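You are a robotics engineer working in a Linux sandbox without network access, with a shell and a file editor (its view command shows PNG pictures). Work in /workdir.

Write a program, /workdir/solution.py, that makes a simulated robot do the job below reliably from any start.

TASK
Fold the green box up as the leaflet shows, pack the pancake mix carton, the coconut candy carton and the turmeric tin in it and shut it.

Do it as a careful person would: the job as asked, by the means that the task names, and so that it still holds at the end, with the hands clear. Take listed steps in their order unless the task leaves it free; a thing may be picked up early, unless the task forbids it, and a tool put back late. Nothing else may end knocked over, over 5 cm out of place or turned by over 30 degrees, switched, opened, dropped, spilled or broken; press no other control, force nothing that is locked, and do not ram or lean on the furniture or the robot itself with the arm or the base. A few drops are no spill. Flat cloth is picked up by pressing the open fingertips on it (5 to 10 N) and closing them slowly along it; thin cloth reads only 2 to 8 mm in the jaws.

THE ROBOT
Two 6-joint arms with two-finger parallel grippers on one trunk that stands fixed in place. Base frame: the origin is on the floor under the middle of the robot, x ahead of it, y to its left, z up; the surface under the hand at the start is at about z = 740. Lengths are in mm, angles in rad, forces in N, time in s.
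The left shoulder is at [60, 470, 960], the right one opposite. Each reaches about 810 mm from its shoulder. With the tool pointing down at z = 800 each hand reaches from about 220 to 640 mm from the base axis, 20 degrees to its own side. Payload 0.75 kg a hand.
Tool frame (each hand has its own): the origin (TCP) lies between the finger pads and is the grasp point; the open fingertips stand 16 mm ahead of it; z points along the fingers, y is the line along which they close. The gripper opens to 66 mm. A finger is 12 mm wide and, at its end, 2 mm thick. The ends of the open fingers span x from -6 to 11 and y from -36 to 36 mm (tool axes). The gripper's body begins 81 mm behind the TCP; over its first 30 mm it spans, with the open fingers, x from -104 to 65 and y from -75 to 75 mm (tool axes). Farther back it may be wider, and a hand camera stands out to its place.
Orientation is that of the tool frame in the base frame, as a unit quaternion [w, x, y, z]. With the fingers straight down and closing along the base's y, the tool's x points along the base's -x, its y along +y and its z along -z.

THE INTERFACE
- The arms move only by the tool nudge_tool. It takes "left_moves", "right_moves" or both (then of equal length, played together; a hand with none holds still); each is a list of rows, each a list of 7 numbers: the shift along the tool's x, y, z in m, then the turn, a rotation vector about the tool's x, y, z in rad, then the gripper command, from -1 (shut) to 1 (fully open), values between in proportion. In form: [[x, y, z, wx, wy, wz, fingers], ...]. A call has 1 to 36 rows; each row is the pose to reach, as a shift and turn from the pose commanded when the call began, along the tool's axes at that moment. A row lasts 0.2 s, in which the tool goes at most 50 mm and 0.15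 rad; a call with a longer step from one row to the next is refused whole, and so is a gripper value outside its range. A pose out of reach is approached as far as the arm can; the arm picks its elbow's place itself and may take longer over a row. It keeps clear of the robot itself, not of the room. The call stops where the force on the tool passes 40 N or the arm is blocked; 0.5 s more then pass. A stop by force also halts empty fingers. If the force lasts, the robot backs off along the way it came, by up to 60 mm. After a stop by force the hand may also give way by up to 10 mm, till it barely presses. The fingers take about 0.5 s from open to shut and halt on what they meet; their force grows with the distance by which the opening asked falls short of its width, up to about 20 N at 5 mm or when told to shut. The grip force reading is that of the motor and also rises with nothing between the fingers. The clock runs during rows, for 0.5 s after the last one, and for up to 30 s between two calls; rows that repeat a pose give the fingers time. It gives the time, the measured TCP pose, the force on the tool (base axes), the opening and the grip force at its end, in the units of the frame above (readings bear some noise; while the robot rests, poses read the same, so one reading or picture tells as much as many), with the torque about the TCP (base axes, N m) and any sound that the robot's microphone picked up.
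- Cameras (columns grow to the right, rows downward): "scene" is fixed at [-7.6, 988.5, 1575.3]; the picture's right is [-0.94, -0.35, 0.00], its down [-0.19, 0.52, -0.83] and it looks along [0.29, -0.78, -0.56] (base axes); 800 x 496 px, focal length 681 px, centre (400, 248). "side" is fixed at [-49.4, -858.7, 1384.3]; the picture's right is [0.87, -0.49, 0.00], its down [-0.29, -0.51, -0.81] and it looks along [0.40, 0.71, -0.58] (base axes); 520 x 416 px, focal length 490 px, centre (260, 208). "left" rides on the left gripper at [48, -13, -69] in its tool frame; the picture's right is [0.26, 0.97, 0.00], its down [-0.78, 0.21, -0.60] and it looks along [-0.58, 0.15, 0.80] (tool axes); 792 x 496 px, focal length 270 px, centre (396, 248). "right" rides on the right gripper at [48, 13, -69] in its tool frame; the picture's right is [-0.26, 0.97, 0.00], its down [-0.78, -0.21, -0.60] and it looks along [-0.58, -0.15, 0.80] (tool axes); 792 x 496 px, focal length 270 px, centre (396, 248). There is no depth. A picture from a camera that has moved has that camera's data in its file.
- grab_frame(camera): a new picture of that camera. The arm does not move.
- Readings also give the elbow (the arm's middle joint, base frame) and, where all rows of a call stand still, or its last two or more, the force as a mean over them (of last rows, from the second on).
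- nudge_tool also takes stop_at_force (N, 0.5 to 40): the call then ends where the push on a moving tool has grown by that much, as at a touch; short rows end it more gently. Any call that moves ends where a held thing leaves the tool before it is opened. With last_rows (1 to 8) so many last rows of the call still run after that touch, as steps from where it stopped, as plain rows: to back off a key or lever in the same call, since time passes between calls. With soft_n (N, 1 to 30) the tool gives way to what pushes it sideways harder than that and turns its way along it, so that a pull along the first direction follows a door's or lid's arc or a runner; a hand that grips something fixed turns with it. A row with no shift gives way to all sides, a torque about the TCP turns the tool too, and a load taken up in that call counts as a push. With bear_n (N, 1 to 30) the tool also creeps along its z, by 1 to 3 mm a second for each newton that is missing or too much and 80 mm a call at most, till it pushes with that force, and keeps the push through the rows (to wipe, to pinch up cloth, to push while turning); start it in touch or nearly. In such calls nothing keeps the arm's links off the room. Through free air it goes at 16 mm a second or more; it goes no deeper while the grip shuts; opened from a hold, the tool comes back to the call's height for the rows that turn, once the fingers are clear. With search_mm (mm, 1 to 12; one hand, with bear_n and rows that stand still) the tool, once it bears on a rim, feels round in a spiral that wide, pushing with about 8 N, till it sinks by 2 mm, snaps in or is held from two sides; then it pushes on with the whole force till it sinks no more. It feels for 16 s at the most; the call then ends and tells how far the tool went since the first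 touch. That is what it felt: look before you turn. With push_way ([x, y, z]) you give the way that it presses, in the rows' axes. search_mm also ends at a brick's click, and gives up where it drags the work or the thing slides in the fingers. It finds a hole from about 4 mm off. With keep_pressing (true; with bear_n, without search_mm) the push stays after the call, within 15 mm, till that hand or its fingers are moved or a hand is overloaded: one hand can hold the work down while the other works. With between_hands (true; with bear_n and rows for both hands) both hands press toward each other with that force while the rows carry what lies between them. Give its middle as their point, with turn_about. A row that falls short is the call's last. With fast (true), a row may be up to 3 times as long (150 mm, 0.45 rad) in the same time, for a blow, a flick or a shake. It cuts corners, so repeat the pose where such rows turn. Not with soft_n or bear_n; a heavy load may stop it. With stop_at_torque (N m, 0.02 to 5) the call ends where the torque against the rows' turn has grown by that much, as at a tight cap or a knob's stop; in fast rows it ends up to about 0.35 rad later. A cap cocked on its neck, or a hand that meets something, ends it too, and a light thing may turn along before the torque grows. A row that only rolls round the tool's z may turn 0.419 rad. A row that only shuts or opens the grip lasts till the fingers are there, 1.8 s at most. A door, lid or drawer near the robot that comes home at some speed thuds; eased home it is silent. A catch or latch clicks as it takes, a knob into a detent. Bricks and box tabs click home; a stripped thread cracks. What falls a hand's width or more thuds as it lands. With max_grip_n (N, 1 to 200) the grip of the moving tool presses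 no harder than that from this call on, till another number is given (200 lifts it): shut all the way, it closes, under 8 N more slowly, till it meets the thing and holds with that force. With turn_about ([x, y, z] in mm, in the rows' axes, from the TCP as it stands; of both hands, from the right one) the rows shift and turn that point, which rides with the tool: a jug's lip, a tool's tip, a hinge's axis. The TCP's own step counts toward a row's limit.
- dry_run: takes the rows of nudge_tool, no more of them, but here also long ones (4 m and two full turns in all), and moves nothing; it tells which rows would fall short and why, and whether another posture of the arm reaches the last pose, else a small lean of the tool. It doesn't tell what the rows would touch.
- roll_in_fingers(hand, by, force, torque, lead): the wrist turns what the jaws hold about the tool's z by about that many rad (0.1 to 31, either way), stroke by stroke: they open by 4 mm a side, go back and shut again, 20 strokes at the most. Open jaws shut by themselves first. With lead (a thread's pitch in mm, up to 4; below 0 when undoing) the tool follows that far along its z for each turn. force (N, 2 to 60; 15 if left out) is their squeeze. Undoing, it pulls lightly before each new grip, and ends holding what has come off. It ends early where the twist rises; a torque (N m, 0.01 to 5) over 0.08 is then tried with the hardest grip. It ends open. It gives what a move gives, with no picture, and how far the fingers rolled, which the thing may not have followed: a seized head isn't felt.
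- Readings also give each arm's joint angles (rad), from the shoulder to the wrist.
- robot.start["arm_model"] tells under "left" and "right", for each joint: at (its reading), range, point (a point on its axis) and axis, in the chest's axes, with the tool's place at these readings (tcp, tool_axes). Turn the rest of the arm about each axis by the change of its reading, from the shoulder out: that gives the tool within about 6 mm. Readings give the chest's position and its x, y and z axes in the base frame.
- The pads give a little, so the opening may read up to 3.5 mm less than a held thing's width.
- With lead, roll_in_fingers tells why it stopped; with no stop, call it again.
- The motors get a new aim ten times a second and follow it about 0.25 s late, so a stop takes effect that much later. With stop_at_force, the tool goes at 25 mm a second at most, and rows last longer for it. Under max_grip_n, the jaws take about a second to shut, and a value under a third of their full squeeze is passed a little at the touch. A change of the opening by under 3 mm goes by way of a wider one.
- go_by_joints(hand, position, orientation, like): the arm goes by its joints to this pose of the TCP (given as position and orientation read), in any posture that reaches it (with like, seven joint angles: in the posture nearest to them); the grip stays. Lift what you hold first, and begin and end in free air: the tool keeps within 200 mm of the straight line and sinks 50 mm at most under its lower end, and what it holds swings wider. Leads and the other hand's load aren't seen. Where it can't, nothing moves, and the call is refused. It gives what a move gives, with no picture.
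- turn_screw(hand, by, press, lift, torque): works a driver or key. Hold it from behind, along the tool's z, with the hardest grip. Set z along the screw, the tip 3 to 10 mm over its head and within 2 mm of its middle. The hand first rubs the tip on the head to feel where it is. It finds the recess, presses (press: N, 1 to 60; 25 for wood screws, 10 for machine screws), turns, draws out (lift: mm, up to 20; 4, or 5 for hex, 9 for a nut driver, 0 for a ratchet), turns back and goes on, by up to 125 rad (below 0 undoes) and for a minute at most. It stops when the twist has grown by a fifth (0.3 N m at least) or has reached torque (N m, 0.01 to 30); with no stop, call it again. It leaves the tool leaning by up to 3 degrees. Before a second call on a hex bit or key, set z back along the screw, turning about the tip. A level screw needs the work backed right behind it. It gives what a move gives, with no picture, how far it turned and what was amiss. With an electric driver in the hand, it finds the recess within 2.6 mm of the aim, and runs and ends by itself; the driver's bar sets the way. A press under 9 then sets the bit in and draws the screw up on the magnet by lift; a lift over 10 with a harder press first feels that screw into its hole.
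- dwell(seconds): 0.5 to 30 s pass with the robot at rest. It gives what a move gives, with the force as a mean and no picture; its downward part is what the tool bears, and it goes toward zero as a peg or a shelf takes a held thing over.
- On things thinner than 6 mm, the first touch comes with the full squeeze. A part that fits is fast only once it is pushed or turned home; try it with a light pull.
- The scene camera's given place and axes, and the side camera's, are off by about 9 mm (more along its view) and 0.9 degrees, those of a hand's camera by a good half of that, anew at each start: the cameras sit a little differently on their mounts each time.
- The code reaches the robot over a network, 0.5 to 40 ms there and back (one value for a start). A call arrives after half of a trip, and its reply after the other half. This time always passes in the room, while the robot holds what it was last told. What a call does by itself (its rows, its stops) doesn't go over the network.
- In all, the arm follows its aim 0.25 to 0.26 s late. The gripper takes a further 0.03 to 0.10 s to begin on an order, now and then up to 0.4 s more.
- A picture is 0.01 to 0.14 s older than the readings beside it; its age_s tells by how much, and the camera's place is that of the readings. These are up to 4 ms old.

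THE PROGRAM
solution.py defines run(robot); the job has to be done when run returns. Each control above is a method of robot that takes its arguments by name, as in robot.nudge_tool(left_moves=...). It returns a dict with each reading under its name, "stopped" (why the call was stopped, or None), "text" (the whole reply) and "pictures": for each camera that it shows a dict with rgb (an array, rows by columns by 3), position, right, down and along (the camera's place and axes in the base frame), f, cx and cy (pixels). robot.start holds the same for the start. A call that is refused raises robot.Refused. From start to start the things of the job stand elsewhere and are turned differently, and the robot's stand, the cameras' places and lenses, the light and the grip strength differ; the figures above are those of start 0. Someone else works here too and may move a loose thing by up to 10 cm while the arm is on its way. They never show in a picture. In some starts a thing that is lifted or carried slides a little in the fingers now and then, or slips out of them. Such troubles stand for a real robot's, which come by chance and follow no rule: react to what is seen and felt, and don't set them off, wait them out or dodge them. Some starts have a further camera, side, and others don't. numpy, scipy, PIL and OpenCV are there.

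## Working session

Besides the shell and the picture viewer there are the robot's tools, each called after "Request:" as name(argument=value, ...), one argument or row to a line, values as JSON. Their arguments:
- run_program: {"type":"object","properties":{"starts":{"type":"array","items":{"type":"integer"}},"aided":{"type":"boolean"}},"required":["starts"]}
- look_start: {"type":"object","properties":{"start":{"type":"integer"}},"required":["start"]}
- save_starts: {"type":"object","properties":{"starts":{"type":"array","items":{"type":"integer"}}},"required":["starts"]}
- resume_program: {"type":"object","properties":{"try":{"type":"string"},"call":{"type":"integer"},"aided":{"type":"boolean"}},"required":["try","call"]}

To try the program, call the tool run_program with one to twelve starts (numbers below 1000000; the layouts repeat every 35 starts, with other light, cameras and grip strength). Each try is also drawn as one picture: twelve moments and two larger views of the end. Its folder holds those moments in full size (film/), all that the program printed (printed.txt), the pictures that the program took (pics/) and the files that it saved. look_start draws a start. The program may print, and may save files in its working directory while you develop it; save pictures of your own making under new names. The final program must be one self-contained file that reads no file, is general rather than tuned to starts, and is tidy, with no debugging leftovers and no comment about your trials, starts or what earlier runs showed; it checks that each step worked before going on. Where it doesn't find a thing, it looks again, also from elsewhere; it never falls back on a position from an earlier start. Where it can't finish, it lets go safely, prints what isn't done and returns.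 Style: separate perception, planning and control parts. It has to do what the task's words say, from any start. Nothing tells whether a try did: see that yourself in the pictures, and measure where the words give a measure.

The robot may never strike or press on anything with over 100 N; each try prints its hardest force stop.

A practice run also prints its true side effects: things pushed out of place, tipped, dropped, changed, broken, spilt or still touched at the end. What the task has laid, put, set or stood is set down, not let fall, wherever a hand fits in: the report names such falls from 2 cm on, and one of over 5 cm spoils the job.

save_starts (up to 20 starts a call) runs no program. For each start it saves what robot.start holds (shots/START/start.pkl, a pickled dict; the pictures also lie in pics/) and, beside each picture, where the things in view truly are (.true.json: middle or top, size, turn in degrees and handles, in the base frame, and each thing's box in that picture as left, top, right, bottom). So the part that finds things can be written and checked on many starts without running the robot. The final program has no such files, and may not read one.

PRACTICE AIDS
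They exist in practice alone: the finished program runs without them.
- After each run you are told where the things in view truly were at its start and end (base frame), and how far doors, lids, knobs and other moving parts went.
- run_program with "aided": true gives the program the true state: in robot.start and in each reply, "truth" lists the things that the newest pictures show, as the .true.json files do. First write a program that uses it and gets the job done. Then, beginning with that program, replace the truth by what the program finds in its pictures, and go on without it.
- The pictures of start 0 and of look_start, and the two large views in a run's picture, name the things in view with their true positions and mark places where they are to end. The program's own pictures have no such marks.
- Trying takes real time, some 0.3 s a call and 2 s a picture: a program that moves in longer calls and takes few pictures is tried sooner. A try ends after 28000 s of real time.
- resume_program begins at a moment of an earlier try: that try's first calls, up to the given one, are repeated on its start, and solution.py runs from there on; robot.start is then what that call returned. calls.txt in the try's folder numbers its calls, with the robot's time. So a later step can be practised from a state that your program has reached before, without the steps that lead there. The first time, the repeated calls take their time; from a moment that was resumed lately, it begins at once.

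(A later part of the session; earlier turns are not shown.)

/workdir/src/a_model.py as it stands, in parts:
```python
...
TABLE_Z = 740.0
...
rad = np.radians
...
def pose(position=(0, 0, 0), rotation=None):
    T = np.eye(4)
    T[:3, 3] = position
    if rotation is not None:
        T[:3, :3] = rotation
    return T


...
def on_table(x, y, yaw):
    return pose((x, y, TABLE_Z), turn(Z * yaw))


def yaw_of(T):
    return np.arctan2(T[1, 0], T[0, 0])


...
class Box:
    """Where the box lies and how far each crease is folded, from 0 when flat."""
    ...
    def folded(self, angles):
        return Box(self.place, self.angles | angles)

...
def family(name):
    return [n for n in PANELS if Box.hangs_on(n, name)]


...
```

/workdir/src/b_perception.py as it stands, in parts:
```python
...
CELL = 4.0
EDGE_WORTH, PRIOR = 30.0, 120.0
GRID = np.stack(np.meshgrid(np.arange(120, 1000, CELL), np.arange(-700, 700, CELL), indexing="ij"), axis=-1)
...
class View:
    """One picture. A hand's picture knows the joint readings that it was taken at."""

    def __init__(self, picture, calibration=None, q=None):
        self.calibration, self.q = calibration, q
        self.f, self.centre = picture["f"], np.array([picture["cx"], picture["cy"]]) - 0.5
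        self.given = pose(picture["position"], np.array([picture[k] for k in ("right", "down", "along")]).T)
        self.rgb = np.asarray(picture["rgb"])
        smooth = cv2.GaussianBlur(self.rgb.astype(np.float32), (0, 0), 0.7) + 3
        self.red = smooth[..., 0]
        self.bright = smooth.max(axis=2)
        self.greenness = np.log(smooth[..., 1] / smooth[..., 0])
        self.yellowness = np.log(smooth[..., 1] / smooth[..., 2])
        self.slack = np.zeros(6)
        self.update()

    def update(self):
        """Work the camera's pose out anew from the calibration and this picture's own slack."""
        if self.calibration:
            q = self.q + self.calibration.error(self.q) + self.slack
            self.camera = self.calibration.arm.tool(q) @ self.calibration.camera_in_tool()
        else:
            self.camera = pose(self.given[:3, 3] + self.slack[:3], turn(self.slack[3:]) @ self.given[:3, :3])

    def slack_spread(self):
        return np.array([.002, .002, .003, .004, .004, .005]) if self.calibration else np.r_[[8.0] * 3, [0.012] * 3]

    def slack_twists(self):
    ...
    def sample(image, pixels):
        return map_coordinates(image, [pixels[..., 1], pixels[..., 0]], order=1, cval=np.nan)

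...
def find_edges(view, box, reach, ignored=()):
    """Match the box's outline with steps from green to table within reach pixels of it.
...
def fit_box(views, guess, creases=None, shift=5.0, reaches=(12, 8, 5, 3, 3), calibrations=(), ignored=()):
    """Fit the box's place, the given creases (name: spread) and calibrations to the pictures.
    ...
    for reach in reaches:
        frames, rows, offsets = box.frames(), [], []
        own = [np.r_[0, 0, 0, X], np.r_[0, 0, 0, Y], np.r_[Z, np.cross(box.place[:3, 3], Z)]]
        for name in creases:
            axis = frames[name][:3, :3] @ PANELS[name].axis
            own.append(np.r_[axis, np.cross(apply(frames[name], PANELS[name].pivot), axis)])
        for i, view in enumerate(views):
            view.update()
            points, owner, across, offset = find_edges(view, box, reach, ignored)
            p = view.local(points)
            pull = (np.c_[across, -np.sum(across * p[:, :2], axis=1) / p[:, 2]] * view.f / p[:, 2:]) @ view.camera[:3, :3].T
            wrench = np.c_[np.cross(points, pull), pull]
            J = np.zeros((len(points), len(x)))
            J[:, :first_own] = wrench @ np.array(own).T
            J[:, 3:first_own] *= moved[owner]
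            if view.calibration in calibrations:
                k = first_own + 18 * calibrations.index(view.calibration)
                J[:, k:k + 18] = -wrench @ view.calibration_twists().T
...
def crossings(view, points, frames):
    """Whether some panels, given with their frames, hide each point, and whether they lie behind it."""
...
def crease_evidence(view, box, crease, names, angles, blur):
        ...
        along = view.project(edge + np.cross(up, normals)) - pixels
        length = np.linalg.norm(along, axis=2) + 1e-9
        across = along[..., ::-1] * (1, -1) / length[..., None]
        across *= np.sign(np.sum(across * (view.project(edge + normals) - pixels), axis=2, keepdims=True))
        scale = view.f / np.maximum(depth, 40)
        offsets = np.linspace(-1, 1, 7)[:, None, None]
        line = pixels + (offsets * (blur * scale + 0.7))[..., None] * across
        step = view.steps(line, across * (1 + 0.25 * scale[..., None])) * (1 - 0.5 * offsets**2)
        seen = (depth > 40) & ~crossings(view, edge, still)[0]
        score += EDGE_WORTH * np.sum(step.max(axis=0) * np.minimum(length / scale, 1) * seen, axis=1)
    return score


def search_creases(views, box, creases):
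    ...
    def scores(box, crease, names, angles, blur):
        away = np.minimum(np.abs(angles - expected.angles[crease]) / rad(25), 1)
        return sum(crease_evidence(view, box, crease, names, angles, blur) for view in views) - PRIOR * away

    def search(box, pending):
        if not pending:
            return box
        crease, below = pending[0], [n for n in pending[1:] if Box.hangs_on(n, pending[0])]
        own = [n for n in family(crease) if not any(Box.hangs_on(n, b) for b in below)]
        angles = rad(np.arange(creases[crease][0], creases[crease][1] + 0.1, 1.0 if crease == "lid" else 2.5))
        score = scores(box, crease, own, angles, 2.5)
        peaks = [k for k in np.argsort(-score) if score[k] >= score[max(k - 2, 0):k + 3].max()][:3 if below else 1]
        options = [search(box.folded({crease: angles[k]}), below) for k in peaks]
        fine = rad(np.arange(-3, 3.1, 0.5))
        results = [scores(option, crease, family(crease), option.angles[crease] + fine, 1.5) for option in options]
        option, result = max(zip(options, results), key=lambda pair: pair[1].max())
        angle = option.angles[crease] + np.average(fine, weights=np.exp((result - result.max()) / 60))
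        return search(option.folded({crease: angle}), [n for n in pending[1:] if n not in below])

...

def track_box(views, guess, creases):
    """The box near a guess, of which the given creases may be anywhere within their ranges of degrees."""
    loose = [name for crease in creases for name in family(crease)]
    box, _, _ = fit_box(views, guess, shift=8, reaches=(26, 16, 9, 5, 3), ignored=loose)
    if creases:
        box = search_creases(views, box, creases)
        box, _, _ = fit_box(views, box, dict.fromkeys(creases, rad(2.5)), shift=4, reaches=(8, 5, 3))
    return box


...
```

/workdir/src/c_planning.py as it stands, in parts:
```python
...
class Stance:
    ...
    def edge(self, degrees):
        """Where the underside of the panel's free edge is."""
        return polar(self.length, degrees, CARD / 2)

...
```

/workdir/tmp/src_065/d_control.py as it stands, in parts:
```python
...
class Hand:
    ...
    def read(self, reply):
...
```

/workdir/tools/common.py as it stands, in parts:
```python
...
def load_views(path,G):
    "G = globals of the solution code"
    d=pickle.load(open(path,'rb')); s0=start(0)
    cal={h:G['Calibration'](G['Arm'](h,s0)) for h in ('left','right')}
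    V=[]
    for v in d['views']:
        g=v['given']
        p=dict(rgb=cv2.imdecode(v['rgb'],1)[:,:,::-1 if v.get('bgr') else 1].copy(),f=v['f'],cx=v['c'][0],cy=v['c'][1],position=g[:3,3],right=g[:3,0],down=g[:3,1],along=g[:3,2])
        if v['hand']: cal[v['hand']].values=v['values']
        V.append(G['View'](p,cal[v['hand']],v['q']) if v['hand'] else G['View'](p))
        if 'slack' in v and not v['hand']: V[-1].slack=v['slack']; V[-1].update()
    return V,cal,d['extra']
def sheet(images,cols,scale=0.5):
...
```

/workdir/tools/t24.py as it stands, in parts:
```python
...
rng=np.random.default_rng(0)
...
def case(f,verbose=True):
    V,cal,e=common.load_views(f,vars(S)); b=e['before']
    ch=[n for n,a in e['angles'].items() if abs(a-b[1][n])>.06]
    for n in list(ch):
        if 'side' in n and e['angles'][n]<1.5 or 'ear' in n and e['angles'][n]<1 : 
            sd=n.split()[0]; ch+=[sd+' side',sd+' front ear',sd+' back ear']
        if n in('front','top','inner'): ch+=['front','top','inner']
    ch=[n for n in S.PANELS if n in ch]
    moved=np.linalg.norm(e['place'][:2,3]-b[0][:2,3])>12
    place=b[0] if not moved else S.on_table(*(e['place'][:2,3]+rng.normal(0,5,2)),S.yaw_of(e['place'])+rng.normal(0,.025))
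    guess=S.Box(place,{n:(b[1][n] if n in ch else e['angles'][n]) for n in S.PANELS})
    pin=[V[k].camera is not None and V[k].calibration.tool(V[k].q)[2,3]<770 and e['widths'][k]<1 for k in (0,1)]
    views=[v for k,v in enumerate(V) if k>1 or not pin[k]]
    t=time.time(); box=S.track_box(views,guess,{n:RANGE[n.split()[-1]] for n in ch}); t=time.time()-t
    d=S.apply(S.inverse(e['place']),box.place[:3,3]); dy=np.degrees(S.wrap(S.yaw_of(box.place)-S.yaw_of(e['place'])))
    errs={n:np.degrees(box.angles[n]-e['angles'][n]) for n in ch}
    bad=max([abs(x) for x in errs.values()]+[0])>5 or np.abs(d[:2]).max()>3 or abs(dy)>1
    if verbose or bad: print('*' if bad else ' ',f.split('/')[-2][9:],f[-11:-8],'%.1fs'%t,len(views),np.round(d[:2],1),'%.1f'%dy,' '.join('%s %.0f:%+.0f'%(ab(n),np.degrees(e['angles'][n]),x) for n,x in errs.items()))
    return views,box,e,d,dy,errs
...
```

View /workdir/tmp/v.png

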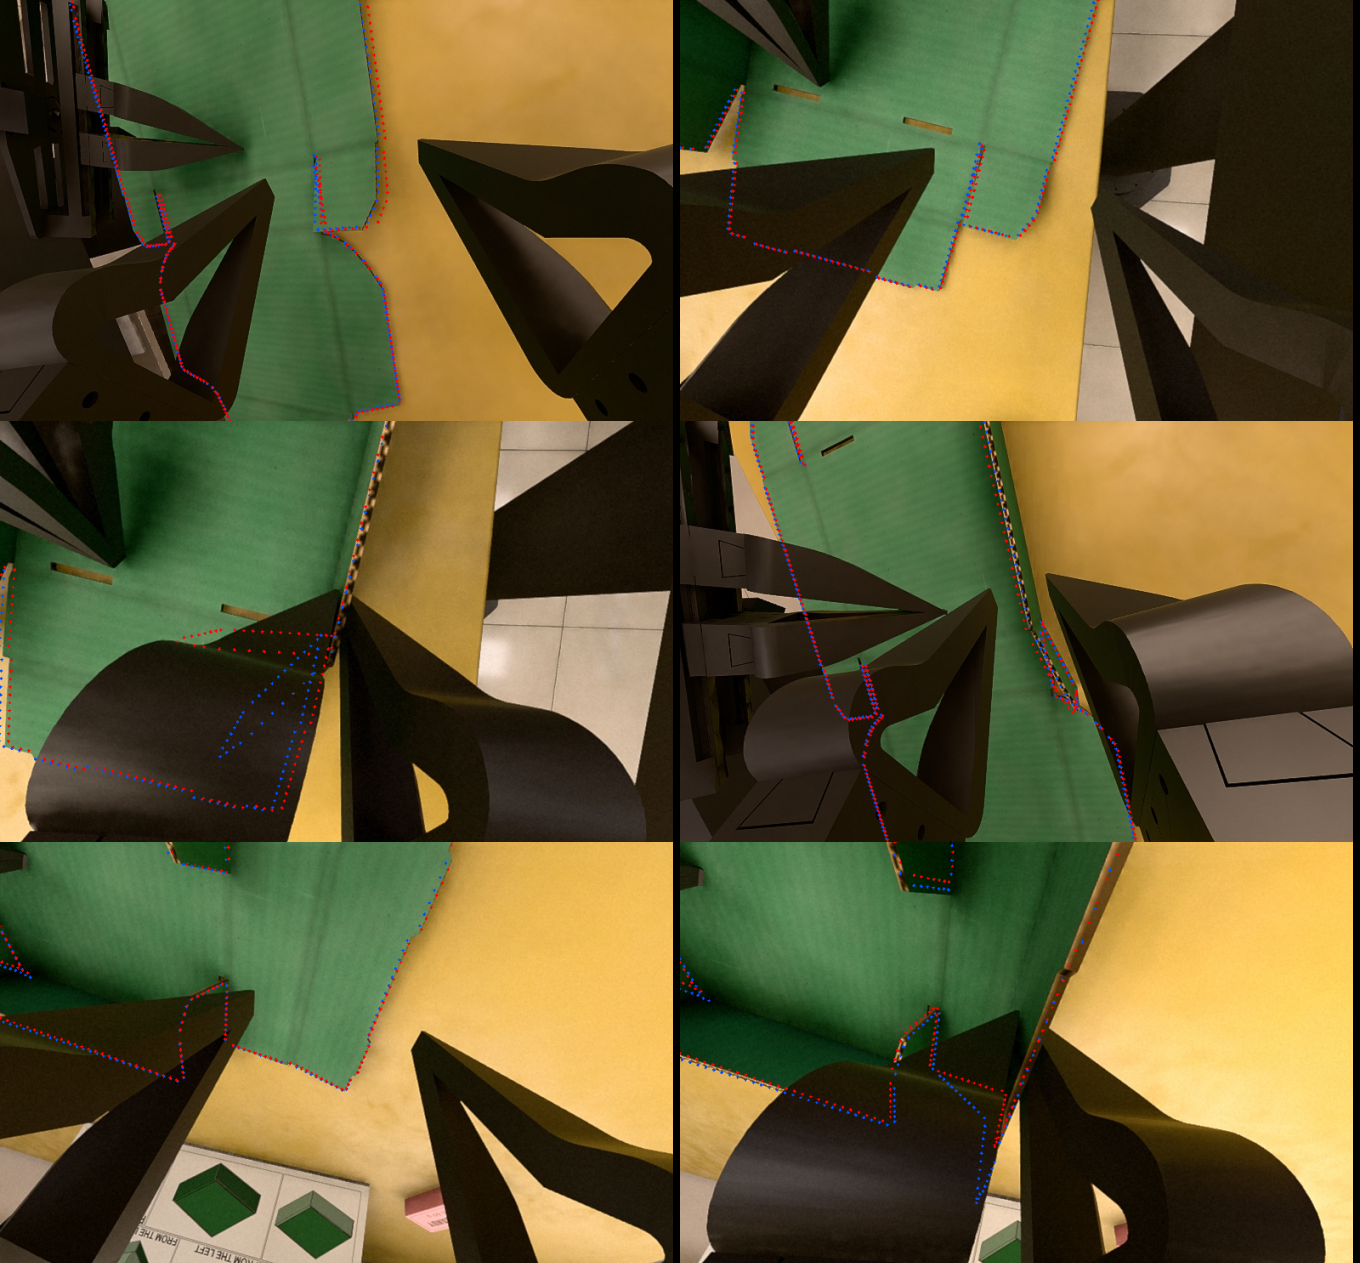

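```bash
cd /workdir; python3 - <<'E'
p='/workdir/src/b_perception.py'; s=open(p).read()
s=s.replace('''    """One picture. A hand's picture knows the joint readings that it was taken at."""

    def __init__(self, picture, calibration=None, q=None):
        self.calibration, self.q = calibration, q
''','''    """One picture. A hand's picture knows its joint readings, a fixed camera's may know its true pose."""

    def __init__(self, picture, calibration=None, q=None, mount=None):
        self.calibration, self.q, self.mounted = calibration, q, mount is not None
''')
s=s.replace('''        self.rgb = np.asarray(picture["rgb"])
''','''        if self.mounted:
            self.given = mount
        self.rgb = np.asarray(picture["rgb"])
''')
s=s.replace('''        return np.array([.002, .002, .003, .004, .004, .005]) if self.calibration else np.r_[[8.0] * 3, [0.012] * 3]
''','''        if self.calibration:
            return np.array([.002, .002, .003, .004, .004, .005])
        return np.repeat((1.5, 0.0015) if self.mounted else (8.0, 0.012), 3)
''')
s=s.replace("find_edges(view, box, reach, ignored)\n","find_edges(view, box, max(reach // 3, 3) if view.mounted else reach, ignored)\n")
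s=s.replace('''        seen = (depth > 40) & ~crossings(view, edge, still)[0]
        score += EDGE_WORTH * np.sum(step.max(axis=0) * np.minimum(length / scale, 1) * seen, axis=1)
''','''        plain = np.abs(np.nan_to_num(view.sample(view.greens, line))).mean(axis=0)
        seen = (depth > 40) & ~crossings(view, edge, still)[0]
        score += EDGE_WORTH * np.sum((step.max(axis=0) - 0.35 * plain) * np.minimum(length / scale, 1) * seen, axis=1)
        score -= 300 * np.maximum(TABLE_Z - 2 - edge[..., 2].min(axis=1), 0)
''')
s=s.replace('''        angles = rad(np.arange(creases[crease][0], creases[crease][1] + 0.1, 1.0 if crease == "lid" else 2.5))
        score = scores(box, crease, own, angles, 2.5)
        peaks = [k for k in np.argsort(-score) if score[k] >= score[max(k - 2, 0):k + 3].max()][:3 if below else 1]
        options = [search(box.folded({crease: angles[k]}), below) for k in peaks]
        fine = rad(np.arange(-3, 3.1, 0.5))
''','''        step = 1.0 if crease in ("back", "lid") else 3.0
        angles = rad(np.arange(creases[crease][0], creases[crease][1] + 0.1, step))
        likely = np.argsort(-scores(box, crease, own, angles, 2.5))[:8 if below else 2]
        options = [search(box.folded({crease: angles[k]}), below) for k in likely]
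        fine = rad(np.linspace(-step, step, 7))
''')
s=s.replace('''def track_box(views, guess, creases):''','''def track_box(views, guess, creases, shift):''')
s=s.replace("fit_box(views, guess, shift=8, reaches=(26, 16, 9, 5, 3), ignored=loose)","fit_box(views, guess, shift=shift, reaches=(3 * shift, 2 * shift, 9, 5, 3), ignored=loose)")
s=s.replace("rad(2.5)), shift=4, reaches=(8, 5, 3))","rad(2)), shift=3, reaches=(8, 5, 3))")
s=s.replace("EDGE_WORTH, PRIOR = 30.0, 120.0","EDGE_WORTH, PRIOR = 30.0, 200.0")
open(p,'w').write(s)
p='/workdir/tools/common.py'; s=open(p).read()
s=s.replace("""V[-1].slack=v['slack']; V[-1].update()""","""V[-1].slack=v['slack']; V[-1].update()
        if not v['hand'] and '_loc' in path: V[-1]=G['View'](p,mount=V[-1].camera)""")
open(p,'w').write(s)
p='/workdir/tools/t24.py'; s=open(p).read()
a=s.index("    ch=[n for n,a in e['angles']"); b=s.index("    pin=[")
s=s[:a]+'''    A=e['angles']; D=np.degrees
    ch=[n for n,a in A.items() if abs(a-b[1][n])>.06 and n!='inner']
    exp={n:A[n] for n in A}
    for n in list(ch):
        if 'side' in n or 'ear' in n and A[n.split()[0]+' side']<.8: ch+=[n.split()[0]+' side']
        if n=='top' and A[n]<1.2: ch+=['front']
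    ch=[n for n in S.PANELS if n in ch]
    for n in ch:
        a=D(A[n]); k=n.split()[-1]
        exp[n]=S.rad({'side':75 if 50<a<84 else 90 if a>50 else 15 if any(b[1][m]>.1 for m in S.family(n)) else 0,'ear':88 if a>60 else -22 if a<-5 else 14,'top':90 if a>60 else 18,'front':90 if a>60 else 12,'lid':35 if a>20 else 3}.get(k,a))
    if A['top']<1.2 and 'top' in ch: exp['inner']=S.rad(6)
    moved=np.linalg.norm(e['place'][:2,3]-b[0][:2,3])>12
    place=b[0] if not moved else S.on_table(*(e['place'][:2,3]+rng.normal(0,5,2)),S.yaw_of(e['place'])+rng.normal(0,.025))
    guess=S.Box(place,exp)
'''+s[b:]
s=s.replace("for n in ch}); t=","for n in ch},4 if any(pin) else 9); t=")
s=s.replace(">5 or np.abs(d[:2]).max()>3 or abs(dy)>1",">6 or np.abs(d[:2]).max()>4 or abs(dy)>1.5")
open(p,'w').write(s)
E
tools/build.sh dev/common_dev.py dev/e29.py; python3 tools/t24.py q 066_start{12,25,3,13,7,0}
```

```text
* 12 006 0.5s 2 [-1.4  0. ] -0.5 fs 9:+7 fbe 21:-3
* 12 008 1.0s 3 [-1.2  0.5] -0.1 fs 89:+4 ffe -20:+121 fbe -16:+1
* 12 024 0.6s 2 [0.  0.9] -0.9 front 29:-14 top 35:+25
* 12 025 0.6s 2 [-1.2  0.4] -0.9 front 24:-6 top 15:+7
* 12 026 0.9s 3 [-0.7  1.8] -0.9 front 90:-1 top 90:-18 nfe 90:-4
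* 12 033 0.4s 3 [  4.8 -21.5] 0.2 lid 35:-22
* 12 034 0.3s 2 [-3.2 -4. ] -1.7 lid 7:-4
* 12 035 0.4s 3 [-0.5 -2.7] -2.6 lid 12:-10
* 12 036 0.4s 3 [-1.2 -4. ] -1.5 lid 12:-10
* 12 037 0.4s 3 [-1.9 -4.3] -1.7 lid 12:-9
* 25 024 0.5s 2 [1.2 5.9] 0.3 front 18:-15 top 43:+25
* 25 026 0.8s 3 [-2.   0.6] -0.1 front 90:-3 top 70:+10 nfe 90:-5
* 25 027 0.8s 3 [1.4 0.6] 0.9 front 52:-1 top 54:+42
* 25 032 1.1s 3 [-8.6 14. ] -4.2 lid 8:-5 flap 76:+11 nw 7:-1
* 25 048 0.2s 3 [5.3 1.5] 2.1 fw 42:+12
* 25 049 0.0s 2 [3.4 4.6] 0.5 
* 25 050 0.1s 2 [5.2 1.3] 0.8 fw 80:+2
* 25 051 0.2s 3 [3.  5.6] 0.9 fw 102:-17
* 3 006 0.1s 2 [-0.1  0.4] -0.1 fs 78:+6
* 3 012 0.9s 3 [ 0.3 -0.9] -0.2 ns 91:+3 nfe -19:-2 nbe -29:+13
* 3 022 0.6s 2 [ 0.7 -0.8] 0.1 front 30:-4 top 39:+16
* 3 023 0.6s 2 [-0.1 -1.9] 0.1 front 27:-3 top 16:+7
* 3 025 0.9s 3 [-0.7 -0.3] -0.7 front 52:-1 top 54:+42
* 13 014 0.2s 2 [ 2.5 -0.2] -0.7 ns 85:+6
* 13 015 1.0s 3 [-1.3 -0.3] -0.1 ns 92:+3 nfe -19:-2 nbe -32:+33
* 13 021 0.1s 2 [-4.9 -2.5] -0.3 nbe 90:+1
* 13 025 0.7s 2 [1.5 0.7] 0.2 front 18:-3 top 49:+11
* 13 027 0.9s 3 [-0.4 -1.5] -0.0 front 90:-0 top 70:-12 ffe 90:-4
* 13 028 0.9s 3 [ 2.2 -1.6] -0.1 front 52:+2 top 55:+42
* 13 032 0.3s 2 [-0.2 -2. ] -1.6 lid 18:-16
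* 0 008 0.4s 3 [ 1.6 -1.8] 0.7 lid 34:-9
* 0 009 0.3s 2 [11.7 -2.1] 2.6 lid 31:-1
```

```bash
cd /workdir; grep -n -E "HEARD|^inner|snap|seated|pinch" runs/066_start12/log.txt | head -30; grep -n -E "HEARD" runs/066_start{3,13,25}/log.txt | head; sed -n 1,12p runs/066_start12/log.txt; grep -h -E "spot" runs/066_*/log.txt | head -30
```

```text
67:inner [86. 41.] w0 F [2. 2.] [24, 15, 5, 89, 90, 86, 87] [389.   5.]
68:inner [23. 65.] w44 F [3. 2.] [68, 20, 7, 88, 90, 88, 88] [389.   4.]
69:inner [-2. 68.] w44 F [3. 4.] [88, 20, 7, 88, 90, 89, 90] [389.   4.]
70:inner [-22.  61.] w42 F [6. 6.] [91, 63, 13, 88, 89, 96, 96] [389.   4.]
71:inner [-35.  47.] w40 F [4. 5.] [90, 90, 13, 89, 89, 93, 91] [389.   4.]
72:inner [-30.  35.] w32 F [1. 5.] [90, 97, 32, 90, 90, 90, 90] [389.   4.]
74:inner [-19.  28.] w21 F [ 3. -0.] [89, 96, 58, 90, 90, 90, 90] [389.   4.]
75:inner [-15.  28.] w17 F [3. 1.] [89, 96, 64, 90, 90, 90, 90] [389.   4.]
76:snap 17.1
77:snap 8.7
78:HEARD heard: click, click
79:seated [90. 90. 89.]
survey 3203 [460.  78.] edge 232.0 leaflet [676.  52.]
  plan sliding the blank 0.1
  plan sliding the blank 0.8
  plan sliding the blank 0.1
  plan sliding the blank 0.1
  plan sliding the blank 0.1
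  plan sliding the blank 0.1
STATE t96 [399.  16.] 176 {}
  plan the far side 11.4
== far side right -76 30 1 pin [-90.   1.   1.] [ 0.63 -0.4  -0.67]
  caught [396.  16.] 175 top=1 tip [51.  -0.5] w14 [3. 4.] [-0.  1. 18.]
  levered [389.  17.] 172 top=1 fs=14 fbe=43 tip [44.5 30.2] w8 [11. -3.] [ 1.  0. 19.]
  spot coconut [-1. -1.] 0.97
  spot turmeri [ 2. -2.] 0.63
  spot pancake [  52. -216.] 0.35
  spot pancake [31. -5.] 0.34
  spot pancake [39. -2.] 0.28
  spot pancake [-125.   -8.] 0.3
  spot pancake [105.   6.] 0.23
  spot coconut [ 0. -3.] 0.93
  spot pancake [3. 2.] 0.89
  spot turmeri [ 1. -1.] 0.71
  spot turmeri [-1. -1.] 0.81
  spot turmeri [-0. -0.] 0.69
  spot coconut [-0.  1.] 0.99
  spot coconut [-1.  0.] 1.0
  spot turmeri [ 2. -0.] 0.43
```

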